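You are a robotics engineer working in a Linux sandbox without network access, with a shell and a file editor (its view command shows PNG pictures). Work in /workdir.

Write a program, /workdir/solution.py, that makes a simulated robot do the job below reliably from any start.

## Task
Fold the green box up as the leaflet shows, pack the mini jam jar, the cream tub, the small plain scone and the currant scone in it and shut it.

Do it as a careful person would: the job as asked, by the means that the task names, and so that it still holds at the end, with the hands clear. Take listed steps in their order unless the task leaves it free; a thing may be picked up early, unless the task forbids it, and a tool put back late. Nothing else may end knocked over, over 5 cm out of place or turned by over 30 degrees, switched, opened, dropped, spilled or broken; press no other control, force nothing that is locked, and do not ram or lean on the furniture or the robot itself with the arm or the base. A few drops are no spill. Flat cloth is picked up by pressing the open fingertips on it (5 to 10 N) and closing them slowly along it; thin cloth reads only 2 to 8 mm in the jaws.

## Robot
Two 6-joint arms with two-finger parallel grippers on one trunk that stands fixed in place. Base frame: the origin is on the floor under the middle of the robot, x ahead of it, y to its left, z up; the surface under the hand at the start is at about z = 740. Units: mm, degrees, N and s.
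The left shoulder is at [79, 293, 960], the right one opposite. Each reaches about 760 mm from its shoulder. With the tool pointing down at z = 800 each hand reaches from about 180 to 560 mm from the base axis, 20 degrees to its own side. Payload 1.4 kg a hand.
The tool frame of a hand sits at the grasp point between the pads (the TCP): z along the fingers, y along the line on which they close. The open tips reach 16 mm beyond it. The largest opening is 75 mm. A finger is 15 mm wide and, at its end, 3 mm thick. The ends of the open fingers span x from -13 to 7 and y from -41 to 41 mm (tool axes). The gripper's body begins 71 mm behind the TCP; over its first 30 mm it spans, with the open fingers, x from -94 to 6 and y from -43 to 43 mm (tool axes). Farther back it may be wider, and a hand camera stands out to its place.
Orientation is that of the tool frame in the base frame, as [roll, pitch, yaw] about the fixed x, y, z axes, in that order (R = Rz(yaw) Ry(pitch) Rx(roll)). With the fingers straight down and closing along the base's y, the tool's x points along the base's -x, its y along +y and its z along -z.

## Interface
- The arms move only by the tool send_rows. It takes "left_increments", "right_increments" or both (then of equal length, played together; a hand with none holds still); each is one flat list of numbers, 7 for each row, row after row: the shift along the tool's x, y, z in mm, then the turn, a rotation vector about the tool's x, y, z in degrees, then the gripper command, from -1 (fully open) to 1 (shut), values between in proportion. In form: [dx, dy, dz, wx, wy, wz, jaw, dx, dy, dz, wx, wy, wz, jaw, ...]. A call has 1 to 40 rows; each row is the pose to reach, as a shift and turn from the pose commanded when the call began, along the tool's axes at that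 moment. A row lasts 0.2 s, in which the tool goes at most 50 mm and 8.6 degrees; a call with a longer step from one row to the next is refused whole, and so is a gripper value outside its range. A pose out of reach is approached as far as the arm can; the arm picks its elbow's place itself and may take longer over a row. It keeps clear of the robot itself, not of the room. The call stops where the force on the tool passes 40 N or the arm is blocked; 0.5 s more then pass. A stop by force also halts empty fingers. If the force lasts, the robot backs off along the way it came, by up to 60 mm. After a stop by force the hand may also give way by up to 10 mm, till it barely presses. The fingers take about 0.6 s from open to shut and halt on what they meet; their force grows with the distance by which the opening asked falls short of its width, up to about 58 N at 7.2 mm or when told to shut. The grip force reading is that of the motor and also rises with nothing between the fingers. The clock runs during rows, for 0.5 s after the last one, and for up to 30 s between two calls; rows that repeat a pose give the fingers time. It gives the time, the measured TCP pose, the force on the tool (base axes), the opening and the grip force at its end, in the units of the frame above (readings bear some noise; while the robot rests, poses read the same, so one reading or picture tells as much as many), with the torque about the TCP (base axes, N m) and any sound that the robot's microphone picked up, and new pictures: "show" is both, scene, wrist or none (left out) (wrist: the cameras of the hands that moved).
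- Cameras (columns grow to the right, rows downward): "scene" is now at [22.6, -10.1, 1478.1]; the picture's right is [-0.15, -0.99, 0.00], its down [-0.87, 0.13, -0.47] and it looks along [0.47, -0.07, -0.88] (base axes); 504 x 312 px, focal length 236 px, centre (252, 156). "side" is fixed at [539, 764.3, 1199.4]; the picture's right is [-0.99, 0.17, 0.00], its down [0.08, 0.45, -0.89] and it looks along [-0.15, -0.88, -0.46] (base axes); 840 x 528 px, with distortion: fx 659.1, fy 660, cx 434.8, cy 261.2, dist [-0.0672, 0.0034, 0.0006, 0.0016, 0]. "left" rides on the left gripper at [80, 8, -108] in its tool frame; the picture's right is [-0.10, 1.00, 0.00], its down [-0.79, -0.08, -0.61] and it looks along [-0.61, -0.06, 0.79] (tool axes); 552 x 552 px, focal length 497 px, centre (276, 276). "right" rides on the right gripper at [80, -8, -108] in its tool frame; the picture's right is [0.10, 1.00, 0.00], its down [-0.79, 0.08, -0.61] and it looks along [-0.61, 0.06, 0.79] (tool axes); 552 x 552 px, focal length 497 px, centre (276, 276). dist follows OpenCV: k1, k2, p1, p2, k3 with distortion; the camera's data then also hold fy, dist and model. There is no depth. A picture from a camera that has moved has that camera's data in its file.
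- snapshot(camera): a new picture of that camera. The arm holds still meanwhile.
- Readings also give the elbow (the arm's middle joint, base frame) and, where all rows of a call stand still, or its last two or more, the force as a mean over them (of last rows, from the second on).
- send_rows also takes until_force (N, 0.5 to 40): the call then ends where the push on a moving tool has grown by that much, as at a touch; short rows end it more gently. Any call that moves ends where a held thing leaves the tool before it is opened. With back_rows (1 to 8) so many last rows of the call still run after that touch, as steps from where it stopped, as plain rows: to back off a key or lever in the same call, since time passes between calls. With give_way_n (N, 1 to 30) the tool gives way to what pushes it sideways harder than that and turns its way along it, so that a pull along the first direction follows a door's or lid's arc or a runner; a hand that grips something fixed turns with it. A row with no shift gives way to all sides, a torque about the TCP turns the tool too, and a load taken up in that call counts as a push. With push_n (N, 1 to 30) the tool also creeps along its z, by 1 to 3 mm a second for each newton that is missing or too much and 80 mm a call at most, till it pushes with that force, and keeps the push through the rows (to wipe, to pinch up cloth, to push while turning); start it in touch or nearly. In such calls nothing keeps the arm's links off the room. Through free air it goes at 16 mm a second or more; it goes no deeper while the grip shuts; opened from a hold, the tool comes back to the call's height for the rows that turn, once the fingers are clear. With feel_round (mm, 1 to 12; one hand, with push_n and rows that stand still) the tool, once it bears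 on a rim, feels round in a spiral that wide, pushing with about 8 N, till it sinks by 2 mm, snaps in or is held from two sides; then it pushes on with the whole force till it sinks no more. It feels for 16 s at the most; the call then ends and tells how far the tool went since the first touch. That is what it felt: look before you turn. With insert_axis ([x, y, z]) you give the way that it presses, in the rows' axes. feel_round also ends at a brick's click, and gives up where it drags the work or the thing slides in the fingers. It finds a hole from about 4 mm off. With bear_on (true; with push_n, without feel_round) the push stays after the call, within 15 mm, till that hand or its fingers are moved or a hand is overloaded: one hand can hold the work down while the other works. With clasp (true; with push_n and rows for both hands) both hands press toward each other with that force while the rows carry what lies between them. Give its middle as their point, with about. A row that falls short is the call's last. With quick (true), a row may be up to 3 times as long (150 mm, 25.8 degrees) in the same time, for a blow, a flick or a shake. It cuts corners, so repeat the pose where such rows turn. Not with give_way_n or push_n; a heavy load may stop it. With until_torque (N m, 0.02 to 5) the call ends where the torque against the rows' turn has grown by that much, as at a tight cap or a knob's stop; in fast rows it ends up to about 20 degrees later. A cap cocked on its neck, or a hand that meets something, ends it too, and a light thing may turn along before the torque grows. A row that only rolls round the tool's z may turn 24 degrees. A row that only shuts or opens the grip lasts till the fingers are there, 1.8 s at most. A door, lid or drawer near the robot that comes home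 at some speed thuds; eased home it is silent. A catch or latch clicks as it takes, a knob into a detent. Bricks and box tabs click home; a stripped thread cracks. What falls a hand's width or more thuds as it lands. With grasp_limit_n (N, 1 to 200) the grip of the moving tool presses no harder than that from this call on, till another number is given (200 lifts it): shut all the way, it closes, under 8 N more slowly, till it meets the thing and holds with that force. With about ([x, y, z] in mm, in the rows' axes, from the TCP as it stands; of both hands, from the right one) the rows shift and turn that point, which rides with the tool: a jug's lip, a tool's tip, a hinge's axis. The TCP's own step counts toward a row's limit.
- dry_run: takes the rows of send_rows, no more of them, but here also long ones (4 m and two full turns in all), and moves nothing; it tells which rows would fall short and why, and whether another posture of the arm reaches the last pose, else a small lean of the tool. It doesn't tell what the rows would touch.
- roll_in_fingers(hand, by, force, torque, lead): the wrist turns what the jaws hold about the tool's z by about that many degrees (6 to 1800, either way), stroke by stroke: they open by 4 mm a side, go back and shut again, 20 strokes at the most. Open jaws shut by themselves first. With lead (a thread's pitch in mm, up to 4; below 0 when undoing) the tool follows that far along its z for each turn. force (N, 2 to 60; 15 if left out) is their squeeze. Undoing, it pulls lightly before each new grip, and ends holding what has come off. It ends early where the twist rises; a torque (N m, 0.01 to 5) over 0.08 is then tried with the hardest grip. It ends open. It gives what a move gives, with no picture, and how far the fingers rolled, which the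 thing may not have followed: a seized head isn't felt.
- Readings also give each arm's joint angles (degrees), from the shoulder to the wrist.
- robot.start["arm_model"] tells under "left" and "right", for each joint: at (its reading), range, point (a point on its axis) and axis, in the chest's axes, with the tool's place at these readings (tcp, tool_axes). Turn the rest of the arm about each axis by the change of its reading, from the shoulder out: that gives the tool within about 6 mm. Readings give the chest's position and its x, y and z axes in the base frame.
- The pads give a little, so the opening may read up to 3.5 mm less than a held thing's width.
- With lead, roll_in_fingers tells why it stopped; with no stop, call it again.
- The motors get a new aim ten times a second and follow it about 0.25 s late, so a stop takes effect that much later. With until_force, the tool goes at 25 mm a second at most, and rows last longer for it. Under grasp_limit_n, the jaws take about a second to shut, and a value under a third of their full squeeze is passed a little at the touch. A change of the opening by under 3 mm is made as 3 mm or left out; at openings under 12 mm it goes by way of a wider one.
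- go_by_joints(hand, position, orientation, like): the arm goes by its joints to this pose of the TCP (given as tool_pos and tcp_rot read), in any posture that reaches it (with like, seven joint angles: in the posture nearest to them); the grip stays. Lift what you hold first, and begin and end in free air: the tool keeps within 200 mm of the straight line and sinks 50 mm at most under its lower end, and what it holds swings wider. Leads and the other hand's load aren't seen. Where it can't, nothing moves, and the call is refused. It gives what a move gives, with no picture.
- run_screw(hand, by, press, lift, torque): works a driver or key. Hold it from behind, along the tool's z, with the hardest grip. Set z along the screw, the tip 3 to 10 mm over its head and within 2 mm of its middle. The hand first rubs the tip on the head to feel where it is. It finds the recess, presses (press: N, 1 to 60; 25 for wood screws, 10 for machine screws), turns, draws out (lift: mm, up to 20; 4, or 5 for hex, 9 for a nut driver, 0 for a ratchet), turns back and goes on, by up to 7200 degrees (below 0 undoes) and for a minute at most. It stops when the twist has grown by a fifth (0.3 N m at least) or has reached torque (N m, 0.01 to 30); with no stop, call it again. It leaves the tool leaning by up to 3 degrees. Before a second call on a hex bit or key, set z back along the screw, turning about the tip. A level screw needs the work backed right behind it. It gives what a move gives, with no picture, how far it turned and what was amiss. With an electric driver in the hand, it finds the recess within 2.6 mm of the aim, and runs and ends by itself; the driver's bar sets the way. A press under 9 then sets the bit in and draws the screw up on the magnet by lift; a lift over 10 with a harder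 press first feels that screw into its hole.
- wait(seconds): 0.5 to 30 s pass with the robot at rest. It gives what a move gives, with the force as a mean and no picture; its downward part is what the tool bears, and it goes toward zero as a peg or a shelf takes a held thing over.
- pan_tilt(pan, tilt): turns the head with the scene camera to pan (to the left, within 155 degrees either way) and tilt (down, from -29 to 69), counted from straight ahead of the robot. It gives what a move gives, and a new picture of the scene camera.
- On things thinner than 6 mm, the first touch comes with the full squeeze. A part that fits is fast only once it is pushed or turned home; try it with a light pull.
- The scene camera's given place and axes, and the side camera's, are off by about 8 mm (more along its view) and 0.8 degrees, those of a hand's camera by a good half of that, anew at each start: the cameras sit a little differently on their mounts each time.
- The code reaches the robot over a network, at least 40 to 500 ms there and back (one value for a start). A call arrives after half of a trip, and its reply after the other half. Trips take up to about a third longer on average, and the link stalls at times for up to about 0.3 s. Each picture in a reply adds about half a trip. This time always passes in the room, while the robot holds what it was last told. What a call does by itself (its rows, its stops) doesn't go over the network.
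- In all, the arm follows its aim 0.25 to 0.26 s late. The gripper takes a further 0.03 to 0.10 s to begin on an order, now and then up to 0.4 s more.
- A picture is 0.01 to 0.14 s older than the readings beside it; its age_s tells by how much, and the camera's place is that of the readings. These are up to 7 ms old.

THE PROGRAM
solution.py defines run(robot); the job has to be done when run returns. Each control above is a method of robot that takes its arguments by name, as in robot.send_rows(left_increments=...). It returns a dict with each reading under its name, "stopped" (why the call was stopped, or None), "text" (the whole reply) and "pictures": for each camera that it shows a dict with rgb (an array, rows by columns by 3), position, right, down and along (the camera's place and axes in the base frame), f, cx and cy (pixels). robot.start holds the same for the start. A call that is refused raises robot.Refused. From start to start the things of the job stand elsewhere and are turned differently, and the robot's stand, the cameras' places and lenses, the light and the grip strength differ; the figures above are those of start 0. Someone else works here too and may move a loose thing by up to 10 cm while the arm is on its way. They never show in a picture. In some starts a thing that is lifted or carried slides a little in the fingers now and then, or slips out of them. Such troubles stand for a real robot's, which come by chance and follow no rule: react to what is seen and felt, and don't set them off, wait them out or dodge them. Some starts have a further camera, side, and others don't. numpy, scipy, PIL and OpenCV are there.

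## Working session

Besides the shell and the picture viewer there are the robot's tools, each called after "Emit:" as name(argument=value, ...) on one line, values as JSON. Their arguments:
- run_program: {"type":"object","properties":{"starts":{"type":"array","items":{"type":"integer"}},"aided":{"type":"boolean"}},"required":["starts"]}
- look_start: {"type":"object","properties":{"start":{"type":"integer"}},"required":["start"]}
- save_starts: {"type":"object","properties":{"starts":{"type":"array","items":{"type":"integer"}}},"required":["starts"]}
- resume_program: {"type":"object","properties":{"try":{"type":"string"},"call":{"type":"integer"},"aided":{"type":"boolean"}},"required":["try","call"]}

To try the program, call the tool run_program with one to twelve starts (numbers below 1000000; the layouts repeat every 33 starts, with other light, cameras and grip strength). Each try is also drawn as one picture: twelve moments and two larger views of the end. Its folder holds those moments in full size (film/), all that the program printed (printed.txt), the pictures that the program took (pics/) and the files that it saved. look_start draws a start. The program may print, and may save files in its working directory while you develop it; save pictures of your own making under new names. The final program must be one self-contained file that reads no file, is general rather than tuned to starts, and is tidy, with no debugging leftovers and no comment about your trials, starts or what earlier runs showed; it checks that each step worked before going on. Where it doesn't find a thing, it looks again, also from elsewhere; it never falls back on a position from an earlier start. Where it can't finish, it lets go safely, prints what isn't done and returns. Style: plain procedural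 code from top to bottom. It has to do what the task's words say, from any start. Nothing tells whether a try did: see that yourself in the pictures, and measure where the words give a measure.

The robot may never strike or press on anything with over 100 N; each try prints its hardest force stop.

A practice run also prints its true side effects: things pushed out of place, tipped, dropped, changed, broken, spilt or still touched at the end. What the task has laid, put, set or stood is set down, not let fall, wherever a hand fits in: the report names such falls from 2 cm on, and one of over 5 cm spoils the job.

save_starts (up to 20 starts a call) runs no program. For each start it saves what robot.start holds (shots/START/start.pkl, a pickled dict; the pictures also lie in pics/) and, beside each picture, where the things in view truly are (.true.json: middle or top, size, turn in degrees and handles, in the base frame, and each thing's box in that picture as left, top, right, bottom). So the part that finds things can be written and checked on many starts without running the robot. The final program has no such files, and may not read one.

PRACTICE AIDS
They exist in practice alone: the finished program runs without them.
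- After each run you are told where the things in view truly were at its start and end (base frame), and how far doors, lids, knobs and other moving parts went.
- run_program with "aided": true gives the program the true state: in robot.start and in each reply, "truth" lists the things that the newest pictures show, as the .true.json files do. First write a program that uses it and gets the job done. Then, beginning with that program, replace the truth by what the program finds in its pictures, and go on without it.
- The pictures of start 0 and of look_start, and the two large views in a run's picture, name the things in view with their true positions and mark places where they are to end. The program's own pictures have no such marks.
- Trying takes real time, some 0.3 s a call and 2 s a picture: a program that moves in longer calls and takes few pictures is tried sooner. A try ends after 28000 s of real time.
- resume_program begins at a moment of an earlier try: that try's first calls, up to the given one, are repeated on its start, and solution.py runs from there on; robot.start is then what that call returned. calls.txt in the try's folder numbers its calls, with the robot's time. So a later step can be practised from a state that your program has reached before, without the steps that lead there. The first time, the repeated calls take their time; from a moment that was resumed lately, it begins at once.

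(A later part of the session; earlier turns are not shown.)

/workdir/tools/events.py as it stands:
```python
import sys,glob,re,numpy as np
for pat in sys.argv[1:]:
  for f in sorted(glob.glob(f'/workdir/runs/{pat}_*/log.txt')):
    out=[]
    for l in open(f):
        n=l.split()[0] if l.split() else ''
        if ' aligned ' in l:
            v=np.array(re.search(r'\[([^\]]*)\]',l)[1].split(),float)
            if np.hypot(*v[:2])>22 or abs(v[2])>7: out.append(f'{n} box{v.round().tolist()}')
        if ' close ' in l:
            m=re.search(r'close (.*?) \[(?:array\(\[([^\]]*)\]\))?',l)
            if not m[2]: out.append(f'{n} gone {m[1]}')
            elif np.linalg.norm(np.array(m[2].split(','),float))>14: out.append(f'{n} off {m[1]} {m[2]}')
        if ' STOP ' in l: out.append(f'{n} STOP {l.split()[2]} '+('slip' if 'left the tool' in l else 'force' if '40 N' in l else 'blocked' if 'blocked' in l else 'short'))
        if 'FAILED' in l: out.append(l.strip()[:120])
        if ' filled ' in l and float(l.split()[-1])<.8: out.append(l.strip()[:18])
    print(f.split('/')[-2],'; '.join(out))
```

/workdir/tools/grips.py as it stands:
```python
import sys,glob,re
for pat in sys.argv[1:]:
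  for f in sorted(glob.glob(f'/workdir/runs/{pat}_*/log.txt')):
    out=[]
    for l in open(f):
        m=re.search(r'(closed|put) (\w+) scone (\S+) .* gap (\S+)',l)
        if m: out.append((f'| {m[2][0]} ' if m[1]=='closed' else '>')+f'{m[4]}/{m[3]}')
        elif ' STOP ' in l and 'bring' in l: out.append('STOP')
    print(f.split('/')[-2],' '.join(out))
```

Emit:
run_program(starts=[2233,2234,2235,2236,2237,2238,2239,2241], aided=true)

```text
start 2233: the program ran to its end; ended at 940 s after 462 calls; force stops 0; side effects: none; picture: runs/139_start2233/film.png
truly, at the start (base frame, mm): green box middle [401.0, 99.0, 741.0], turned -122.0 degrees; mini jam jar middle [558.0, -284.0, 761.0], turned 166.0 degrees; green box inside top [405.0, 97.0, 743.0], turned -122.0 degrees; cream tub middle [392.0, -247.0, 757.0], turned 117.0 degrees; small plain scone middle [406.0, 359.0, 758.0], turned -127.0 degrees; currant scone middle [661.0, 426.0, 758.0], turned 3.0 degrees; green box right wall top middle [310.0, -48.0, 741.0], turned to 0.0 degrees (shut 90.0, open 0.0); green box right inner wall middle [291.0, -78.0, 741.0], turned to 0.0 degrees (shut 90.0, open 0.0); green box right outer wall middle [329.0, -17.0, 741.0], turned to 0.0 degrees (shut 90.0, open 0.0); green box right front ear middle [255.0, 40.0, 741.0], turned to -0.0 degrees (shut 90.0, open 0.0); green box right back ear middle [413.0, -58.0, 741.0], turned to 0.0 degrees (shut 90.0, open 0.0); green box front wall middle [321.0, 149.0, 741.0], turned to 0.0 degrees (shut 90.0, open 0.0); green box left front ear middle [389.0, 257.0, 741.0], turned to -0.0 degrees (shut 90.0, open 0.0); green box back wall middle [482.0, 49.0, 741.0], turned to -0.0 degrees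 (shut 90.0, open 0.0); green box right lid wing middle [500.0, -99.0, 741.0], turned to 0.0 degrees (shut 90.0, open 0.0); green box left outer wall middle [473.0, 215.0, 741.0], turned to 0.0 degrees (shut 90.0, open 0.0)
truly, at the end (base frame, mm): green box middle [366.0, 9.0, 741.0], turned -97.0 degrees; mini jam jar middle [346.0, 25.0, 764.0], turned 158.0 degrees; green box inside top [370.0, 8.0, 743.0], turned -97.0 degrees; cream tub middle [389.0, -18.0, 760.0], turned 103.0 degrees; small plain scone middle [330.0, -31.0, 767.0], turned -109.0 degrees; currant scone middle [397.0, 48.0, 761.0], turned -58.0 degrees; striped candy cane middle [399.0, 484.0, 786.0], turned -90.0 degrees; pointed fir biscuit middle [449.0, 522.0, 791.0], turned -90.0 degrees; gingerbread fence middle [399.0, 568.0, 770.0], turned -90.0 degrees; gingerbread chimney middle [499.0, 487.0, 784.0], turned -90.0 degrees; flat-topped fir biscuit middle [449.0, 618.0, 785.0], turned -90.0 degrees; gingerbread side wall middle [499.0, 601.0, 784.0], turned -90.0 degrees; slotted biscuit stand middle [499.0, 570.0, 751.0], turned -90.0 degrees; gingerbread roof panel middle [549.0, 570.0, 798.0], turned -90.0 degrees; green box left wall top middle [378.0, 108.0, 808.0], turned to 83.0 degrees (shut 90.0, open 0.0); green box right wall top middle [355.0, -91.0, 808.0], turned to 82.8 degrees (shut 90.0, open 0.0)
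truly, parts that move: green box right wall top turns from 90 (shut) to 0 (open) degrees: 0 at the start, 0 to 98.3 on the way, 82.8 at the end; green box right inner wall turns from 90 (shut) to 0 (open) degrees: 0 at the start, 0 to 104 on the way, 96.6 at the end; green box right outer wall turns from 90 (shut) to 0 (open) degrees: 0 at the start, -0.1 to 90.4 on the way, 89.6 at the end; green box right front ear turns from 90 (shut) to 0 (open) degrees: -0 at the start, -75 to 172 on the way, 89.5 at the end; green box right back ear turns from 90 (shut) to 0 (open) degrees: 0 at the start, 0 to 172 on the way, 89.6 at the end; green box front wall turns from 90 (shut) to 0 (open) degrees: 0 at the start, 0 to 160.4 on the way, 89.2 at the end; green box left front ear turns from 90 (shut) to 0 (open) degrees: -0 at the start, -75 to 172 on the way, 89.5 at the end; green box back wall turns from 90 (shut) to 0 (open) degrees: -0 at the start, -0 to 91.1 on the way, 91.1 at the end

start 2234: the program ran to its end; ended at 1092 s after 508 calls; force stops 0; side effects: none; picture: runs/139_start2234/film.png
truly, at the start (base frame, mm): green box middle [444.0, 213.0, 742.0], turned -59.0 degrees; mini jam jar middle [505.0, -182.0, 761.0], turned 75.0 degrees; green box inside top [447.0, 215.0, 743.0], turned -59.0 degrees; cream tub middle [433.0, -154.0, 757.0], turned -9.0 degrees; small plain scone middle [620.0, 322.0, 761.0], turned -52.0 degrees; currant scone middle [627.0, 425.0, 761.0], turned 0.0 degrees; green box left front ear middle [299.0, 275.0, 741.0], turned to 0.0 degrees (shut 90.0, open 0.0); green box left outer wall middle [374.0, 331.0, 742.0], turned to 0.0 degrees (shut 90.0, open 0.0); green box front wall middle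 [362.0, 165.0, 741.0], turned to 0.0 degrees (shut 90.0, open 0.0); green box left wall top middle [356.0, 362.0, 742.0], turned to -0.0 degrees (shut 90.0, open 0.0); green box left inner wall middle [337.0, 393.0, 742.0], turned to 0.0 degrees (shut 90.0, open 0.0); green box left back ear middle [459.0, 370.0, 742.0], turned to 0.0 degrees (shut 90.0, open 0.0); green box back wall middle [525.0, 261.0, 741.0], turned to -0.0 degrees (shut 90.0, open 0.0); green box right front ear middle [428.0, 56.0, 742.0], turned to -0.0 degrees (shut 90.0, open 0.0); striped candy cane middle [399.0, 534.0, 786.0], turned -90.0 degrees; green box right outer wall middle [513.0, 96.0, 742.0], turned to -0.0 degrees (shut 90.0, open 0.0)
truly, at the end (base frame, mm): green box middle [362.0, -4.0, 741.0], turned -98.0 degrees; mini jam jar middle [343.0, 14.0, 764.0], turned 52.0 degrees; green box inside top [366.0, -4.0, 743.0], turned -98.0 degrees; cream tub middle [321.0, -54.0, 760.0], turned -29.0 degrees; small plain scone middle [384.0, -27.0, 761.0], turned -131.0 degrees; currant scone middle [389.0, 40.0, 761.0], turned -18.0 degrees; striped candy cane middle [399.0, 534.0, 786.0], turned -90.0 degrees; pointed fir biscuit middle [449.0, 572.0, 791.0], turned -90.0 degrees; gingerbread chimney middle [499.0, 537.0, 784.0], turned -90.0 degrees; gingerbread fence middle [399.0, 618.0, 770.0], turned -90.0 degrees; green box right wall top middle [349.0, -103.0, 808.0], turned to 83.3 degrees (shut 90.0, open 0.0); flat-topped fir biscuit middle [449.0, 668.0, 785.0], turned -90.0 degrees; green box left wall top middle [375.0, 96.0, 808.0], turned to 82.1 degrees (shut 90.0, open 0.0); red door biscuit middle [399.0, 701.0, 777.0], turned -90.0 degrees; green box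 right lid wing middle [346.0, -94.0, 799.0], turned to 91.7 degrees (shut 90.0, open 0.0); gingerbread side wall middle [499.0, 651.0, 784.0], turned -90.0 degrees
truly, parts that move: green box left front ear turns from 90 (shut) to 0 (open) degrees: 0 at the start, -74.6 to 172 on the way, 89.5 at the end; green box left outer wall turns from 90 (shut) to 0 (open) degrees: 0 at the start, 0 to 90.4 on the way, 89.6 at the end; green box front wall turns from 90 (shut) to 0 (open) degrees: 0 at the start, 0 to 160.3 on the way, 89.2 at the end; green box left wall top turns from 90 (shut) to 0 (open) degrees: -0 at the start, -0.2 to 98.6 on the way, 82.1 at the end; green box left inner wall turns from 90 (shut) to 0 (open) degrees: 0 at the start, -0.2 to 109.6 on the way, 97.2 at the end; green box left back ear turns from 90 (shut) to 0 (open) degrees: 0 at the start, -1.2 to 172 on the way, 89.6 at the end; green box back wall turns from 90 (shut) to 0 (open) degrees: -0 at the start, -0 to 90.6 on the way, 90.6 at the end; green box right front ear turns from 90 (shut) to 0 (open) degrees: -0 at the start, -74.6 to 172 on the way, 89.5 at the end

start 2235: the program ran to its end; ended at 856 s after 445 calls; force stops 0; side effects: none; picture: runs/139_start2235/film.png
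truly, at the start (base frame, mm): green box middle [396.0, -3.0, 741.0], turned -83.0 degrees; mini jam jar middle [533.0, -450.0, 761.0], turned -31.0 degrees; green box inside top [400.0, -3.0, 743.0], turned -83.0 degrees; cream tub middle [476.0, -316.0, 757.0], turned -110.0 degrees; small plain scone middle [584.0, 181.0, 760.0], turned 50.0 degrees; currant scone middle [527.0, 287.0, 758.0], turned -121.0 degrees; green box left front ear middle [288.0, 112.0, 741.0], turned to -0.0 degrees (shut 90.0, open 0.0); green box right inner wall middle [421.0, -211.0, 741.0], turned to 0.0 degrees (shut 90.0, open 0.0); green box left outer wall middle [380.0, 132.0, 741.0], turned to -0.0 degrees (shut 90.0, open 0.0); green box left wall top middle [375.0, 168.0, 741.0], turned to 0.0 degrees (shut 90.0, open 0.0); green box right wall top middle [417.0, -175.0, 741.0], turned to 0.0 degrees (shut 90.0, open 0.0); green box left inner wall middle [371.0, 204.0, 741.0], turned to 0.0 degrees (shut 90.0, open 0.0); green box right outer wall middle [413.0, -139.0, 741.0], turned to -0.0 degrees (shut 90.0, open 0.0); green box right front ear middle [319.0, -141.0, 741.0], turned to -0.0 degrees (shut 90.0, open 0.0); green box front wall middle [302.0, -15.0, 741.0], turned to 0.0 degrees (shut 90.0, open 0.0); green box left back ear middle [473.0, 134.0, 741.0], turned to 0.0 degrees (shut 90.0, open 0.0)
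truly, at the end (base frame, mm): green box middle [387.0, -39.0, 741.0], turned -92.0 degrees; mini jam jar middle [361.0, -85.0, 764.0], turned -18.0 degrees; green box inside top [391.0, -39.0, 743.0], turned -92.0 degrees; cream tub middle [411.0, 7.0, 760.0], turned -108.0 degrees; small plain scone middle [364.0, -20.0, 761.0], turned 59.0 degrees; currant scone middle [409.0, -56.0, 761.0], turned -123.0 degrees; striped candy cane middle [349.0, 384.0, 786.0], turned -90.0 degrees; gingerbread fence middle [349.0, 468.0, 770.0], turned -90.0 degrees; pointed fir biscuit middle [399.0, 422.0, 791.0], turned -90.0 degrees; red door biscuit middle [349.0, 551.0, 777.0], turned -90.0 degrees; flat-topped fir biscuit middle [399.0, 518.0, 785.0], turned -90.0 degrees; gingerbread chimney middle [449.0, 387.0, 784.0], turned -90.0 degrees; gingerbread side wall middle [449.0, 501.0, 784.0], turned -90.0 degrees; gingerbread roof panel middle [499.0, 470.0, 798.0], turned -90.0 degrees; slotted biscuit stand middle [449.0, 470.0, 751.0], turned -90.0 degrees; doorway gable middle [549.0, 470.0, 815.0], turned -90.0 degrees
truly, parts that move: green box left front ear turns from 90 (shut) to 0 (open) degrees: -0 at the start, -76.3 to 172 on the way, 89.5 at the end; green box right inner wall turns from 90 (shut) to 0 (open) degrees: 0 at the start, 0 to 109.2 on the way, 96.4 at the end; green box left outer wall turns from 90 (shut) to 0 (open) degrees: -0 at the start, -0 to 90.4 on the way, 89.6 at the end; green box left wall top turns from 90 (shut) to 0 (open) degrees: 0 at the start, 0 to 98.2 on the way, 82.4 at the end; green box right wall top turns from 90 (shut) to 0 (open) degrees: 0 at the start, 0 to 98.8 on the way, 82.9 at the end; green box left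 inner wall turns from 90 (shut) to 0 (open) degrees: 0 at the start, 0 to 109.2 on the way, 96.9 at the end; green box right outer wall turns from 90 (shut) to 0 (open) degrees: -0 at the start, -0 to 90.4 on the way, 89.6 at the end; green box right front ear turns from 90 (shut) to 0 (open) degrees: -0 at the start, -76.3 to 172 on the way, 89.5 at the end

start 2236: the program ran to its end; ended at 968 s after 502 calls; force stops 0; side effects: none; picture: runs/139_start2236/film.png
truly, at the start (base frame, mm): green box middle [390.0, 30.0, 741.0], turned -89.0 degrees; mini jam jar middle [422.0, -294.0, 761.0], turned -10.0 degrees; green box inside top [394.0, 30.0, 743.0], turned -89.0 degrees; cream tub middle [518.0, -263.0, 757.0], turned -53.0 degrees; small plain scone middle [592.0, 225.0, 758.0], turned 76.0 degrees; currant scone middle [330.0, 327.0, 758.0], turned 57.0 degrees; green box right front ear middle [298.0, -98.0, 741.0], turned to -0.0 degrees (shut 90.0, open 0.0); green box left outer wall middle [388.0, 167.0, 741.0], turned to 0.0 degrees (shut 90.0, open 0.0); green box left wall top middle [388.0, 203.0, 741.0], turned to 0.0 degrees (shut 90.0, open 0.0); green box left front ear middle [295.0, 156.0, 741.0], turned to -0.0 degrees (shut 90.0, open 0.0); green box left inner wall middle [387.0, 239.0, 741.0], turned to 0.0 degrees (shut 90.0, open 0.0); green box right outer wall middle [391.0, -106.0, 741.0], turned to 0.0 degrees (shut 90.0, open 0.0); green box right wall top middle [392.0, -143.0, 741.0], turned to 0.0 degrees (shut 90.0, open 0.0); green box right inner wall middle [392.0, -179.0, 741.0], turned to 0.0 degrees (shut 90.0, open 0.0); green box front wall middle [295.0, 29.0, 741.0], turned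 to 0.0 degrees (shut 90.0, open 0.0); green box left back ear middle [481.0, 159.0, 741.0], turned to 0.0 degrees (shut 90.0, open 0.0)
truly, at the end (base frame, mm): green box middle [386.0, 0.0, 741.0], turned -90.0 degrees; mini jam jar middle [409.0, -22.0, 764.0], turned -11.0 degrees; green box inside top [390.0, 0.0, 743.0], turned -90.0 degrees; cream tub middle [364.0, -45.0, 760.0], turned -58.0 degrees; small plain scone middle [409.0, 45.0, 761.0], turned 104.0 degrees; currant scone middle [360.0, 18.0, 761.0], turned 33.0 degrees; striped candy cane middle [349.0, 434.0, 786.0], turned -90.0 degrees; pointed fir biscuit middle [399.0, 472.0, 791.0], turned -90.0 degrees; gingerbread fence middle [349.0, 518.0, 770.0], turned -90.0 degrees; gingerbread chimney middle [449.0, 437.0, 784.0], turned -90.0 degrees; flat-topped fir biscuit middle [399.0, 568.0, 785.0], turned -90.0 degrees; red door biscuit middle [349.0, 601.0, 777.0], turned -90.0 degrees; gingerbread side wall middle [449.0, 551.0, 784.0], turned -90.0 degrees; gingerbread roof panel middle [499.0, 520.0, 798.0], turned -90.0 degrees; slotted biscuit stand middle [449.0, 520.0, 751.0], turned -90.0 degrees; doorway gable middle [549.0, 520.0, 815.0], turned -90.0 degrees
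truly, parts that move: green box right front ear turns from 90 (shut) to 0 (open) degrees: -0 at the start, -67.8 to 172 on the way, 89.5 at the end; green box left outer wall turns from 90 (shut) to 0 (open) degrees: 0 at the start, 0 to 90.4 on the way, 89.6 at the end; green box left wall top turns from 90 (shut) to 0 (open) degrees: 0 at the start, -0.3 to 98.4 on the way, 81.9 at the end; green box left front ear turns from 90 (shut) to 0 (open) degrees: -0 at the start, -67.8 to 172 on the way, 89.5 at the end; green box left inner wall turns from 90 (shut) to 0 (open) degrees: 0 at the start, -0.2 to 111.5 on the way, 97.5 at the end; green box right outer wall turns from 90 (shut) to 0 (open) degrees: 0 at the start, 0 to 90.4 on the way, 89.6 at the end; green box right wall top turns from 90 (shut) to 0 (open) degrees: 0 at the start, 0 to 98.6 on the way, 82.1 at the end; green box right inner wall turns from 90 (shut) to 0 (open) degrees: 0 at the start, -0.1 to 107.9 on the way, 97.2 at the end

start 2237: the program ran to its end; ended at 978 s after 493 calls; force stops 0; side effects: none; picture: runs/139_start2237/film.png
truly, at the start (base frame, mm): green box middle [457.0, 42.0, 741.0], turned -96.0 degrees; mini jam jar middle [290.0, -259.0, 761.0], turned 164.0 degrees; green box inside top [461.0, 42.0, 743.0], turned -96.0 degrees; cream tub middle [424.0, -299.0, 757.0], turned -113.0 degrees; small plain scone middle [603.0, 259.0, 758.0], turned 43.0 degrees; currant scone middle [299.0, 279.0, 758.0], turned -99.0 degrees; green box right front ear middle [351.0, -75.0, 741.0], turned to -0.0 degrees (shut 90.0, open 0.0); green box left front ear middle [377.0, 179.0, 741.0], turned to -0.0 degrees (shut 90.0, open 0.0);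 green box front wall middle [363.0, 52.0, 741.0], turned to 0.0 degrees (shut 90.0, open 0.0); green box right outer wall middle [443.0, -93.0, 741.0], turned to 0.0 degrees (shut 90.0, open 0.0); green box right wall top middle [439.0, -129.0, 741.0], turned to 0.0 degrees (shut 90.0, open 0.0); green box right inner wall middle [435.0, -165.0, 741.0], turned to 0.0 degrees (shut 90.0, open 0.0); green box left outer wall middle [471.0, 178.0, 741.0], turned to 0.0 degrees (shut 90.0, open 0.0); green box left wall top middle [475.0, 214.0, 741.0], turned to 0.0 degrees (shut 90.0, open 0.0); green box left inner wall middle [479.0, 250.0, 741.0], turned to 0.0 degrees (shut 90.0, open 0.0); green box right back ear middle [536.0, -94.0, 741.0], turned to 0.0 degrees (shut 90.0, open 0.0)
truly, at the end (base frame, mm): green box middle [385.0, 3.0, 741.0], turned -90.0 degrees; mini jam jar middle [406.0, -17.0, 764.0], turned 102.0 degrees; green box inside top [389.0, 3.0, 743.0], turned -90.0 degrees; cream tub middle [363.0, -41.0, 760.0], turned -84.0 degrees; small plain scone middle [360.0, 21.0, 761.0], turned 47.0 degrees; currant scone middle [406.0, 49.0, 761.0], turned -47.0 degrees; striped candy cane middle [349.0, 434.0, 786.0], turned -90.0 degrees; pointed fir biscuit middle [399.0, 472.0, 791.0], turned -90.0 degrees; gingerbread fence middle [349.0, 518.0, 770.0], turned -90.0 degrees; gingerbread chimney middle [449.0, 437.0, 784.0], turned -90.0 degrees; flat-topped fir biscuit middle [399.0, 568.0, 785.0], turned -90.0 degrees; red door biscuit middle [349.0, 601.0, 777.0], turned -90.0 degrees; gingerbread side wall middle [449.0, 551.0, 784.0], turned -90.0 degrees; gingerbread roof panel middle [499.0, 520.0, 798.0], turned -90.0 degrees;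 slotted biscuit stand middle [449.0, 520.0, 751.0], turned -90.0 degrees; doorway gable middle [549.0, 520.0, 815.0], turned -90.0 degrees
truly, parts that move: green box right front ear turns from 90 (shut) to 0 (open) degrees: -0 at the start, -74.8 to 172 on the way, 89.5 at the end; green box left front ear turns from 90 (shut) to 0 (open) degrees: -0 at the start, -74.8 to 172 on the way, 89.6 at the end; green box front wall turns from 90 (shut) to 0 (open) degrees: 0 at the start, 0 to 160.3 on the way, 89.2 at the end; green box right outer wall turns from 90 (shut) to 0 (open) degrees: 0 at the start, -0.1 to 90.4 on the way, 89.6 at the end; green box right wall top turns from 90 (shut) to 0 (open) degrees: 0 at the start, 0 to 98.3 on the way, 81.6 at the end; green box right inner wall turns from 90 (shut) to 0 (open) degrees: 0 at the start, -0.1 to 108.6 on the way, 97.7 at the end; green box left outer wall turns from 90 (shut) to 0 (open) degrees: 0 at the start, 0 to 90.4 on the way, 89.6 at the end; green box left wall top turns from 90 (shut) to 0 (open) degrees: 0 at the start, -0.5 to 98.3 on the way, 82.1 at the end

start 2238: the program ran to its end; ended at 984 s after 462 calls; force stops 0; side effects: none; picture: runs/139_start2238/film.png
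truly, at the start (base frame, mm): green box middle [416.0, 23.0, 741.0], turned -81.0 degrees; mini jam jar middle [575.0, -191.0, 761.0], turned 15.0 degrees; green box inside top [420.0, 24.0, 743.0], turned -81.0 degrees; cream tub middle [491.0, -281.0, 757.0], turned 134.0 degrees; small plain scone middle [697.0, 355.0, 758.0], turned -123.0 degrees; currant scone middle [683.0, 260.0, 758.0], turned 21.0 degrees; striped candy cane middle [399.0, 484.0, 786.0], turned -90.0 degrees; gingerbread fence middle [399.0, 568.0, 770.0], turned -90.0 degrees; pointed fir biscuit middle [449.0, 522.0, 791.0], turned -90.0 degrees; red door biscuit middle [399.0, 651.0, 777.0], turned -90.0 degrees; gingerbread chimney middle [499.0, 487.0, 784.0], turned -90.0 degrees; flat-topped fir biscuit middle [449.0, 618.0, 785.0], turned -90.0 degrees; gingerbread side wall middle [499.0, 601.0, 784.0], turned -90.0 degrees; slotted biscuit stand middle [499.0, 570.0, 751.0], turned -90.0 degrees; gingerbread roof panel middle [549.0, 570.0, 798.0], turned -90.0 degrees; green box left inner wall middle [385.0, 229.0, 741.0], turned to 0.0 degrees (shut 90.0, open 0.0)
truly, at the end (base frame, mm): green box middle [392.0, -2.0, 741.0], turned -91.0 degrees; mini jam jar middle [368.0, -48.0, 764.0], turned -1.0 degrees; green box inside top [396.0, -2.0, 743.0], turned -91.0 degrees; cream tub middle [371.0, 13.0, 760.0], turned 130.0 degrees; small plain scone middle [411.0, -19.0, 761.0], turned -130.0 degrees; currant scone middle [413.0, 42.0, 761.0], turned 25.0 degrees; striped candy cane middle [399.0, 484.0, 786.0], turned -90.0 degrees; pointed fir biscuit middle [449.0, 522.0, 791.0], turned -90.0 degrees; gingerbread fence middle [399.0, 568.0, 770.0], turned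 -90.0 degrees; gingerbread chimney middle [499.0, 487.0, 784.0], turned -90.0 degrees; flat-topped fir biscuit middle [449.0, 618.0, 785.0], turned -90.0 degrees; red door biscuit middle [399.0, 651.0, 777.0], turned -90.0 degrees; gingerbread side wall middle [499.0, 601.0, 784.0], turned -90.0 degrees; slotted biscuit stand middle [499.0, 570.0, 751.0], turned -90.0 degrees; gingerbread roof panel middle [549.0, 570.0, 798.0], turned -90.0 degrees; green box left wall top middle [394.0, 98.0, 808.0], turned to 82.2 degrees (shut 90.0, open 0.0)
truly, parts that move: green box left inner wall turns from 90 (shut) to 0 (open) degrees: 0 at the start, 0 to 108.9 on the way, 97.1 at the end; green box left wall top turns from 90 (shut) to 0 (open) degrees: 0 at the start, 0 to 98.3 on the way, 82.2 at the end; green box front wall turns from 90 (shut) to 0 (open) degrees: 0 at the start, 0 to 159.4 on the way, 89.2 at the end; green box left outer wall turns from 90 (shut) to 0 (open) degrees: 0 at the start, 0 to 90.4 on the way, 89.6 at the end; green box back wall turns from 90 (shut) to 0 (open) degrees: -0 at the start, -0.1 to 91.1 on the way, 91.1 at the end; green box left front ear turns from 90 (shut) to 0 (open) degrees: -0 at the start, -71.8 to 172 on the way, 89.5 at the end; green box left back ear turns from 90 (shut) to 0 (open) degrees: 0 at the start, -1.2 to 170 on the way, 89.6 at the end; green box right outer wall turns from 90 (shut) to 0 (open) degrees: 0 at the start, 0 to 90.4 on the way, 89.6 at the end

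start 2239: the program ran to its end; ended at 903 s after 467 calls; force stops 0; side effects: none; picture: runs/139_start2239/film.png
truly, at the start (base frame, mm): green box middle [444.0, 16.0, 741.0], turned -100.0 degrees; mini jam jar middle [551.0, -327.0, 761.0], turned -97.0 degrees; green box inside top [448.0, 15.0, 743.0], turned -100.0 degrees; cream tub middle [473.0, -338.0, 757.0], turned 38.0 degrees; small plain scone middle [501.0, 325.0, 758.0], turned -63.0 degrees; currant scone middle [647.0, 267.0, 758.0], turned 115.0 degrees; green box front wall middle [351.0, 33.0, 741.0], turned to 0.0 degrees (shut 90.0, open 0.0); green box left front ear middle [376.0, 158.0, 741.0], turned to -0.0 degrees (shut 90.0, open 0.0); green box left outer wall middle [469.0, 150.0, 741.0], turned to 0.0 degrees (shut 90.0, open 0.0); green box left wall top middle [475.0, 186.0, 741.0], turned to 0.0 degrees (shut 90.0, open 0.0); green box right front ear middle [329.0, -93.0, 741.0], turned to -0.0 degrees (shut 90.0, open 0.0); green box left inner wall middle [482.0, 221.0, 741.0], turned to 0.0 degrees (shut 90.0, open 0.0); green box left back ear middle [559.0, 124.0, 741.0], turned to 0.0 degrees (shut 90.0, open 0.0); green box right outer wall middle [419.0, -118.0, 741.0], turned to 0.0 degrees (shut 90.0, open 0.0); green box back wall middle [537.0, -1.0, 741.0], turned to -0.0 degrees (shut 90.0, open 0.0); green box right wall top middle [413.0, -154.0, 741.0], turned to 0.0 degrees (shut 90.0, open 0.0)
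truly, at the end (base frame, mm): green box middle [400.0, 8.0, 741.0], turned -90.0 degrees; mini jam jar middle [376.0, -39.0, 764.0], turned -96.0 degrees; green box inside top [404.0, 8.0, 743.0], turned -90.0 degrees; cream tub middle [423.0, -12.0, 760.0], turned 43.0 degrees; small plain scone middle [417.0, 52.0, 761.0], turned -65.0 degrees; currant scone middle [374.0, 24.0, 761.0], turned 118.0 degrees; striped candy cane middle [349.0, 434.0, 786.0], turned -90.0 degrees; pointed fir biscuit middle [399.0, 472.0, 791.0], turned -90.0 degrees; gingerbread fence middle [349.0, 518.0, 770.0], turned -90.0 degrees; gingerbread chimney middle [449.0, 437.0, 784.0], turned -90.0 degrees; flat-topped fir biscuit middle [399.0, 568.0, 785.0], turned -90.0 degrees; red door biscuit middle [349.0, 601.0, 777.0], turned -90.0 degrees; gingerbread side wall middle [449.0, 551.0, 784.0], turned -90.0 degrees; gingerbread roof panel middle [499.0, 520.0, 798.0], turned -90.0 degrees; slotted biscuit stand middle [449.0, 520.0, 751.0], turned -90.0 degrees; doorway gable middle [549.0, 520.0, 815.0], turned -90.0 degrees
truly, parts that move: green box front wall turns from 90 (shut) to 0 (open) degrees: 0 at the start, 0 to 160.3 on the way, 89.2 at the end; green box left front ear turns from 90 (shut) to 0 (open) degrees: -0 at the start, -74.4 to 172 on the way, 89.5 at the end; green box left outer wall turns from 90 (shut) to 0 (open) degrees: 0 at the start, -0.1 to 90.4 on the way, 89.6 at the end; green box left wall top turns from 90 (shut) to 0 (open) degrees: 0 at the start, -0.3 to 98.9 on the way, 82.3 at the end; green box right front ear turns from 90 (shut) to 0 (open) degrees: -0 at the start, -74.4 to 172 on the way, 89.5 at the end; green box left inner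 wall turns from 90 (shut) to 0 (open) degrees: 0 at the start, -0.1 to 110.6 on the way, 97.1 at the end; green box left back ear turns from 90 (shut) to 0 (open) degrees: 0 at the start, -1.1 to 172 on the way, 89.6 at the end; green box right outer wall turns from 90 (shut) to 0 (open) degrees: 0 at the start, 0 to 90.4 on the way, 89.6 at the end

start 2241: the program ran to its end; ended at 953 s after 468 calls; force stops 0; side effects: tea fruit broken; picture: runs/139_start2241/film.png
truly, at the start (base frame, mm): green box middle [410.0, 76.0, 741.0], turned -123.0 degrees; mini jam jar middle [512.0, -274.0, 761.0], turned 15.0 degrees; green box inside top [413.0, 73.0, 743.0], turned -123.0 degrees; cream tub middle [630.0, -213.0, 757.0], turned -10.0 degrees; small plain scone middle [700.0, 181.0, 758.0], turned -36.0 degrees; currant scone middle [569.0, 355.0, 758.0], turned 56.0 degrees; green box right inner wall middle [297.0, -100.0, 741.0], turned to 0.0 degrees (shut 90.0, open 0.0); green box right wall top middle [316.0, -70.0, 741.0], turned to 0.0 degrees (shut 90.0, open 0.0); green box right outer wall middle [336.0, -39.0, 741.0], turned to 0.0 degrees (shut 90.0, open 0.0); green box right back ear middle [419.0, -82.0, 741.0], turned to 0.0 degrees (shut 90.0, open 0.0); green box front wall middle [330.0, 127.0, 741.0], turned to 0.0 degrees (shut 90.0, open 0.0); green box right front ear middle [262.0, 19.0, 741.0], turned to -0.0 degrees (shut 90.0, open 0.0); green box left front ear middle [400.0, 233.0, 741.0], turned to -0.0 degrees (shut 90.0, open 0.0); green box right lid wing middle [505.0, -124.0, 741.0], turned to 0.0 degrees (shut 90.0, open 0.0); green box left outer wall middle [483.0, 190.0, 741.0], turned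 to 0.0 degrees (shut 90.0, open 0.0); green box back wall middle [489.0, 24.0, 741.0], turned to -0.0 degrees (shut 90.0, open 0.0)
truly, at the end (base frame, mm): green box middle [397.0, 9.0, 741.0], turned -89.0 degrees; mini jam jar middle [421.0, -11.0, 764.0], turned 13.0 degrees; green box inside top [401.0, 9.0, 743.0], turned -89.0 degrees; cream tub middle [417.0, 50.0, 760.0], turned -15.0 degrees; small plain scone middle [377.0, -33.0, 761.0], turned -26.0 degrees; currant scone middle [373.0, 26.0, 761.0], turned -40.0 degrees; striped candy cane middle [399.0, 434.0, 786.0], turned -90.0 degrees; gingerbread fence middle [399.0, 518.0, 770.0], turned -90.0 degrees; pointed fir biscuit middle [449.0, 472.0, 791.0], turned -90.0 degrees; gingerbread chimney middle [499.0, 437.0, 784.0], turned -90.0 degrees; red door biscuit middle [399.0, 601.0, 777.0], turned -90.0 degrees; flat-topped fir biscuit middle [449.0, 568.0, 785.0], turned -90.0 degrees; gingerbread side wall middle [499.0, 551.0, 784.0], turned -90.0 degrees; slotted biscuit stand middle [499.0, 520.0, 751.0], turned -90.0 degrees; gingerbread roof panel middle [549.0, 520.0, 798.0], turned -90.0 degrees; green box left wall top middle [396.0, 109.0, 808.0], turned to 82.2 degrees (shut 90.0, open 0.0)
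truly, parts that move: green box right inner wall turns from 90 (shut) to 0 (open) degrees: 0 at the start, -0.1 to 109.1 on the way, 98.1 at the end; green box right wall top turns from 90 (shut) to 0 (open) degrees: 0 at the start, 0 to 98.8 on the way, 81.2 at the end; green box right outer wall turns from 90 (shut) to 0 (open) degrees: 0 at the start, 0 to 90.4 on the way, 89.6 at the end; green box right back ear turns from 90 (shut) to 0 (open) degrees: 0 at the start, 0 to 172 on the way, 89.6 at the end; green box front wall turns from 90 (shut) to 0 (open) degrees: 0 at the start, 0 to 160.2 on the way, 89.2 at the end; green box right front ear turns from 90 (shut) to 0 (open) degrees: -0 at the start, -74.4 to 172 on the way, 89.6 at the end; green box left front ear turns from 90 (shut) to 0 (open) degrees: -0 at the start, -74.4 to 172 on the way, 89.5 at the end; green box right lid wing turns from 90 (shut) to 0 (open) degrees: 0 at the start, 0 to 172 on the way, 90.7 at the end
```

```bash
cd /workdir && python3 tools/events.py 139 | cut -c1-260 | head -70; grep -n -E "FOUL|SHIFTED" runs/139_*/log.txt | cut -c1-200; python3 tools/grips.py 139 | cut -c1-250 | tail -20
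```

```text
139_start2233 #368 box[-2.0, 22.0, -4.0]
139_start2234 
139_start2235 
139_start2236 #81 STOP grip/set_jaws slip; #328 STOP carry/bring slip; #338 filled 0.0
139_start2237 
139_start2238 #325 STOP grip/set_jaws slip
139_start2239 
139_start2241 #347 STOP grip/set_jaws slip; #349 STOP grip/bring slip; #372 STOP grip/set_jaws slip
runs/139_start2233/log.txt:175:#359 SHIFTED first scone
runs/139_start2234/log.txt:200:#401 SHIFTED tub
139_start2233 | f 43.5/2.0 >43.5/1.9 | s 41.7/2.6 >41.7/3.0 | f 42.6/2.6 >42.6/2.2
139_start2234 | s 41.8/2.6 >41.8/2.5 | s 41.8/3.1 >41.8/3.6 | f 42.4/2.3 >41.8/12.7 | f 43.0/2.2 >43.0/1.4 | s 43.2/2.1 >43.2/2.2
139_start2235 | f 42.3/3.2 >42.3/3.5 | s 43.2/2.2 >43.2/2.3 | f 42.0/2.7 >42.0/2.8
139_start2236 | f 41.9/3.0 >41.9/2.8 | s 41.1/3.6 >41.1/3.9 | s 43.0/2.4 STOP >31.8/0.1 | s 42.2/2.5 >42.2/2.5 | f 42.9/2.0 >42.9/1.7
139_start2237 | s 41.9/2.6 >41.9/3.2 | f 42.6/2.9 >42.6/2.9 | f 41.9/2.8 >41.9/2.8 | s 43.5/1.8 >43.5/2.1
139_start2238 | f 43.7/2.1 >43.7/2.3 | s 40.0/5.1 >40.0/4.7
139_start2239 | f 42.2/3.3 >41.9/3.3 | f 42.2/2.6 >41.9/2.4 | s 41.9/3.1 >41.9/2.8
139_start2241 | f 42.1/2.8 >42.1/2.8 | f 41.5/3.5 STOP >41.5/3.3 | s 41.4/1.5 >41.4/1.9
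```

```bash
cd /workdir && grep -n -i -E "currant|feel|moved" runs/139_start2241/log.txt | cut -c1-260 | tail -50; cat src/h_shut.py | sed -n 1,150p
```

```text
# ---------------------------------------------------------------- packing

# The places in the box, back row first, and the leans with which a hand gets down to each row.
BACK_LEANS, FRONT_LEANS = (44, 47), (19, 24, 28)
SLOTS_IN_BOX = (((-42, 24), BACK_LEANS), ((18, 24), BACK_LEANS), ((44, -22), FRONT_LEANS), ((-16, -22), FRONT_LEANS))


def pack_next(slot, leans):
    """Put the handiest of the things that are still out at a place in the box. Returns its name, or None if
    it has stayed outside. It crosses the wall with room to spare, as it may have slid down in the fingers."""
    waiting = [name for name in THINGS if name not in S.packed]
    find_things(waiting)
    costs = {name: [best_grasp(name, S.things[name], HANDS, row)[0] for row in (leans, FRONT_LEANS)]
             for name in waiting}
    name = min(waiting, key=lambda n: 2 * costs[n][0] - min(costs[n][1], 15))
    held = pick(name, HANDS, leans) if costs[name][0] < 20 else None
    if held is None:
        park(name, 1000 * (np.linalg.norm(TABLE - S.x[BOX][:2], axis=2) < 250))
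        return None
    hand, lean = held
    side = np.sign(to_box(tip(hand))[0])
    beside, edge, over, p = (grasp_pose(place, 0, lean, z=z) for place, z in (
        ((side * 225, -25), 66), ((side * 165, -25), 112), ((slot[0], min(slot[1], -5)), 112),
        (slot, TIPS_UP + CARD)))
    over[4] = p[4] = -8 * np.round(slot[0] / 45)
    p[2] += KINDS[THINGS[name]][0] * sin(abs(p[4]))
    if carry(hand, name, on_box(beside)):
        study([take("scene")])
    beside, edge, over, p = map(on_box, (beside, edge, over, p))
    bring(hand, edge, over)
    if bring(hand, changed(p, z=54), step=12) and tip(hand)[2] > 63:
        log("FOUL", tip(hand))  #DEV
        bring(hand, over, edge, beside)
        put_back()
        return None
    if set_down(hand, name, p):
        move(hand, changed(over, gap=here(hand)[6]), changed(beside, z=140), step=25)
    return name


def filled(slot):
    """Whether the head camera sees something other than green card at a place in the box."""
    rest()
    shot = glance()
    points = [on_box(pose(slot[0] + x, slot[1] + y, 33))[:3] for x in range(-12, 13, 4) for y in range(-8, 13, 4)]
    log("filled", np.mean(sample(shot.green, project(shot, np.array(points))) < 0.11))  #DEV
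    return np.mean(sample(shot.green, project(shot, np.array(points))) < 0.11) > 0.5


def pack():
    rest()
    glance()
    for slot, leans in SLOTS_IN_BOX:
        for _ in range(6):
            name = pack_next(slot, leans)
            if filled(slot) and name:
                break
        else:
            raise Failed("the things could not be put in the box")
        S.things[name] = on_box(pose(*slot, 0))[:2]
        S.packed.append(name)
        save(f"packed{len(S.packed)}")  #DEV


# ---------------------------------------------------------------- wings, tuck flap and lid

def tuck_grip(hand, lid, tuck, gap=0, force=0):
    """The jaws on the tuck flap, pushing toward the lid's crease."""
    s, angles = SIDE[hand], {"lid": lid, "tuck": tuck}
    p = astride(angles, "tuck", (s * 55, TUCK_Y + 32), 90 - s * 60, -s, gap)
    way = on_panel(angles, "lid", (s * 55, LID_Y))[0] - p[:3]
    return changed(p, push=way / np.linalg.norm(way) * force)


def hold_tuck(hand):
    for _ in range(3):
        p = tuck_grip(hand, crease("lid"), crease("tuck"), 50)
        away = -tool_pose(p)[1][:, 2]
        travel(hand, changed(p, 75 * away), 150)
        move(hand, p, step=25)
        set_jaws(hand, 0)
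        state(hand, "tuck")  #DEV
        if grips_card(hand):
            move(hand, tuck_grip(hand, -1, 0, 0, 5), step=10)
            expect_crease("lid", -1, 1.5)
            expect_crease("tuck", 0, 2)
            return
        leave_tuck(hand)
        glance(("lid", -20, 30))
    raise Failed("the lid could not be gripped")


def leave_tuck(hand, gap=40):
    p = changed(here(hand), gap=gap)
    move(hand, changed(here(hand)), p, p, changed(p, -75 * tool_pose(p)[1][:, 2]), step=20)


def fold_wing(hand):
    """Get behind a wing and press it flat on the lid, so that it stays turned in."""
    s, name = SIDE[hand], hand + " wing"

    def at(angle, force=0):
        heading, tilt = (np.interp(angle, (0, 90, 172), v) for v in ((7, -20, -68), (54, 54, 48)))
        return touch({name: angle}, name, (s * (WING_X + 43), LID_Y + 62), -5, s * 85,
                     (s * tilt * cos(heading), tilt * sin(heading)), force)

    for _ in range(3):
        start = min(crease(name), 60) - 14
        travel(hand, changed(at(start), box_shift(s * 55, -30, 10)), 140)
        move(hand, changed(at(start), box_shift(s * 35, 0, 0)), at(start), step=25)
        move(hand, *[at(a, np.interp(a - start, (0, 35, 70, 190), (0, 1, 1.8, 2.6)))
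                     for a in np.arange(start + 20, 165, 20)], at(172, 2.6), at(172, 2.6), step=14)
        peek("flat", "scene+" + hand)  #DEV
        move(hand, at(150, 1), at(120), at(85), changed(at(85), box_shift(s * 50, -30, 20)), step=20)
        expect_crease(name, 97, 2)
        inspect(hand, (name, 0, 110))
        if crease(name) > 88:
            return
    raise Failed(f"the {name} does not stay in")


def fold_wings():
    """One hand holds the lid up by its tuck flap while the other folds a wing. Last, bend the flap."""
    hold_tuck("right")
    fold_wing("left")
    hold_tuck("left")
    leave_tuck("right")
    fold_wing("right")
    move("left", *[tuck_grip("left", lid, tuck, 0, 5) for lid, tuck in ((-3, 15), (-5, 45), (-6, 70), (-6, 86))],
         step=12)
    peek("bent", "scene+right")  #DEV
    move("left", tuck_grip("left", -4, 64, 0, 2), tuck_grip("left", -2, 46), step=12)
    leave_tuck("left", 30)
    expect_crease("lid", -2, 4)
    expect_crease("tuck", 40, 4)
    inspect("left", ("lid", -15, 20), ("tuck", 0, 70))


def press_side(hand):
    """Hold the box down by the top of a side wall."""
    s = SIDE[hand]
    p = on_box(pose(s * 99.5, -22, 68, 0, (s * 27, -5)))
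    travel(hand, changed(p, z=80), 130)
    move(hand, p, changed(p, push=-8 * Z), changed(p, push=-18 * Z), step=8)


def crush_tuck(hand):
    """Push the tuck flap's edge toward the lid's crease, which bends the flap and not the lid."""
    def at(lid, tuck, force=0, short=0):
        angles = {"lid": lid, "tuck": tuck}
```

```bash
cd /workdir && grep -n -E "^#(3[3-9][0-9]|4[0-1][0-9]) " runs/139_start2241/log.txt | cut -c1-330 | head -90; sed -n 335,400p runs/139_start2241/calls.txt | cut -c1-220
```

```text
155:#333 put jar 16.8 r tip [20.8 26.6 13.8] err [ 2.9 -2.5 -3.2] F [ 0.4 -1.  -0.1] gap 42.4 
156:#338 aligned [2.2 3.  0. ] []
157:#338 CMP  [ -6.7 390.9   0.8] d[ 1.3 -9.1 -0.2] Fr=88? Ba=90? lOu=89? lTo=90? lIn=90? lFrEa=90? lBaEa=90? rOu=89? rTo=90? rIn=90? rFrEa=90? rBaEa=90?
158:#338 filled 1.0
159:#338 SAVED packed2
160:#339 spotted {'first scone': array([-234.,  639.]), 'second scone': array([-355.,  564.])} []
161:#339 grasp first scone 3.0 left -6 24
162:#342 close first scone [array([ 1. , -0.3])] [array([-233.3,  638.5])]
163:#345 there first scone 0.72 0.72
164:#347 EXTRA {'stopped in row 6 (left hand)': 'the held thing left the tool; the commanded pose is now the measured one'}
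165:#347 STOP grip/set_jaws stopped in row 6 (left hand): the held thing left the tool; the commanded pose is now the measured one []
166:#348 closed first scone 3.5 l tip [-222.9  251.1   14.1] err [ 0.  -0.3  2.1] F [-0.4 -4.8 -1.4] gap 41.5 
167:#349 EXTRA {'stopped in row 2 (left hand)': 'the held thing left the tool; the commanded pose is now the measured one'}
168:#349 STOP grip/bring stopped in row 2 (left hand): the held thing left the tool; the commanded pose is now the measured one []
169:#350 carry 40 0 276 1.0
170:#352 aligned [0. 3. 0.] []
171:#352 CMP  [ -6.8 390.9   0.8] d[ 1.2 -9.1 -0.2] Fr=88 Ba=90 lOu=89 lTo=90/82 lIn=90/97 lFrEa=90 lBaEa=90 rOu=89? rTo=90? rIn=90? rFrEa=90? rBaEa=90?
172:#356 put first scone 3.3 l tip [ 42.3 -23.4  21. ] err [-1.7 -2.1  0.6] F [-0.7  0.   1.7] gap 41.5 
173:#363 aligned [-2.2  2.2 -0.5] []
174:#363 CMP  [ -6.8 390.9   0.8] d[ 1.2 -9.1 -0.2] Fr=88? Ba=90? lOu=89? lTo=90? lIn=90? lFrEa=90? lBaEa=90? rOu=89? rTo=90? rIn=90? rFrEa=90? rBaEa=90?
175:#363 filled 1.0
176:#363 SAVED packed3
177:#364 spotted {'second scone': array([-354.,  564.])} []
178:#364 grasp second scone 7.5 left 96 28
179:#367 close second scone [array([ 1.8, -1.1])] [array([-352.6,  563. ])]
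180:#370 there second scone 0.75 0.75
181:#372 EXTRA {'stopped in row 6 (left hand)': 'the held thing left the tool; the commanded pose is now the measured one'}
182:#372 STOP grip/set_jaws stopped in row 6 (left hand): the held thing left the tool; the commanded pose is now the measured one []
183:#373 closed second scone 1.5 l tip [-344.3  176.4   10.5] err [ 0.6 -0.3 -1.5] F [ 0.1  9.  -1.3] gap 41.4 
184:#374 carry 40 0 233 1.0
185:#376 aligned [-2.3  3.8  0. ] []
186:#376 CMP  [ -6.8 390.9   0.8] d[ 1.2 -9.1 -0.2] Fr=88 Ba=90 lOu=89 lTo=90/82 lIn=90/97 lFrEa=90 lBaEa=90 rOu=89? rTo=90? rIn=90? rFrEa=90? rBaEa=90?
187:#380 put second scone 1.9 l tip [-16.6 -22.4  15.9] err [-0.5 -2.  -1.1] F [0.5 0.5 1.7] gap 41.4 
188:#387 aligned [-2.2  3.8  0. ] []
189:#387 CMP  [ -6.7 390.9   0.8] d[ 1.3 -9.1 -0.2] Fr=88? Ba=90? lOu=89? lTo=90? lIn=90? lFrEa=90? lBaEa=90? rOu=89? rTo=90? rIn=90? rFrEa=90? rBaEa=90?
190:#387 filled 1.0
191:#387 SAVED packed4
192:#387 SAVED packed
193:#390 tuck r tip [ 56.4  61.8 218.3] err [ 1.4 -0.  -1.2] F [1.3 1.6 1.4] gap 2.1 
194:#398 aligned [3.8 1.5 1. ] [('left wing', 97, 96)]
195:#398 CMP  [ -6.5 390.6   0.9] d[ 1.5 -8.4 -0.1] Fr=88? Ba=90 lOu=89? lTo=90/82 lIn=90? lFrEa=90? lBaEa=90? lWi=96/91 rOu=89 rTo=90/81 rIn=90/98 rFrEa=90? rBaEa=90
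196:#401 tuck l tip [-55.8  63.5 217.9] err [-0.9  0.9 -1.6] F [-1.2  0.2  0.4] gap 2.1 
197:#411 aligned [-3.8  1.5 -1.2] [('right wing', 97, 96)]
198:#411 CMP  [ -7.4 389.4   0.6] d[ 1.6 -8.6 -0.4] Fr=88? Ba=90 lOu=89 lTo=90/82 lIn=90/97 lFrEa=90? lBaEa=90 lWi=96/91 rOu=89? rTo=90/81 rIn=90? rFrEa=90? rBaEa=90? rWi=96/91
199:#417 aligned [1.5 0.8 0. ] [('lid', -2, 0), ('tuck', 40, 39)]
200:#417 CMP  [ -7.5 387.6   0.2] d[ 1.5 -9.4  0.2] Fr=88? Ba=90? Tu=42? lOu=89 lTo=90/82 lIn=90/97 lFrEa=90 lBaEa=90? lWi=96/91 rOu=89 rTo=90/81 rIn=90/98 rFrEa=90 rBaEa=90? rWi=91
201:#417 SAVED wings
335 699.6 s send_rows
336 704.5 s send_rows
337 707.2 s send_rows
338 707.3 s snapshot
339 707.6 s snapshot
340 712.4 s send_rows
341 714.2 s wait
342 714.4 s snapshot
343 716.5 s send_rows
344 718.4 s wait
345 718.5 s snapshot
346 720.1 s send_rows
347 723.8 s send_rows
348 724.6 s send_rows
349 726.1 s send_rows
350 727.1 s send_rows
351 731.6 s send_rows
352 731.8 s snapshot
353 737.6 s send_rows
354 739.3 s send_rows
355 740.3 s send_rows
356 741.6 s send_rows
357 743.6 s send_rows
358 745.1 s send_rows
359 750.8 s send_rows
360 753.0 s send_rows
361 754.3 s send_rows
362 755.1 s go_by_joints
363 755.3 s snapshot
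364 755.6 s snapshot
365 760.9 s send_rows
366 762.8 s wait
367 762.9 s snapshot
368 765.7 s send_rows
369 767.5 s wait
370 767.6 s snapshot
371 769.2 s send_rows
372 774.4 s send_rows
373 775.2 s send_rows
374 776.5 s send_rows
375 783.0 s send_rows
376 783.1 s snapshot
377 787.7 s send_rows
378 789.4 s send_rows
379 790.6 s send_rows
380 791.9 s send_rows
381 793.9 s send_rows
382 795.8 s send_rows
383 800.8 s send_rows
384 803.1 s send_rows
385 804.5 s send_rows
386 805.4 s go_by_joints
387 805.5 s snapshot
388 809.8 s send_rows
389 812.0 s send_rows
390 814.3 s send_rows
391 815.3 s send_rows
392 819.6 s send_rows
393 821.5 s send_rows
394 826.1 s send_rows
395 830.0 s send_rows
396 831.9 s send_rows
397 832.0 s snapshot
398 832.2 s snapshot
399 834.5 s send_rows
400 836.8 s send_rows
```

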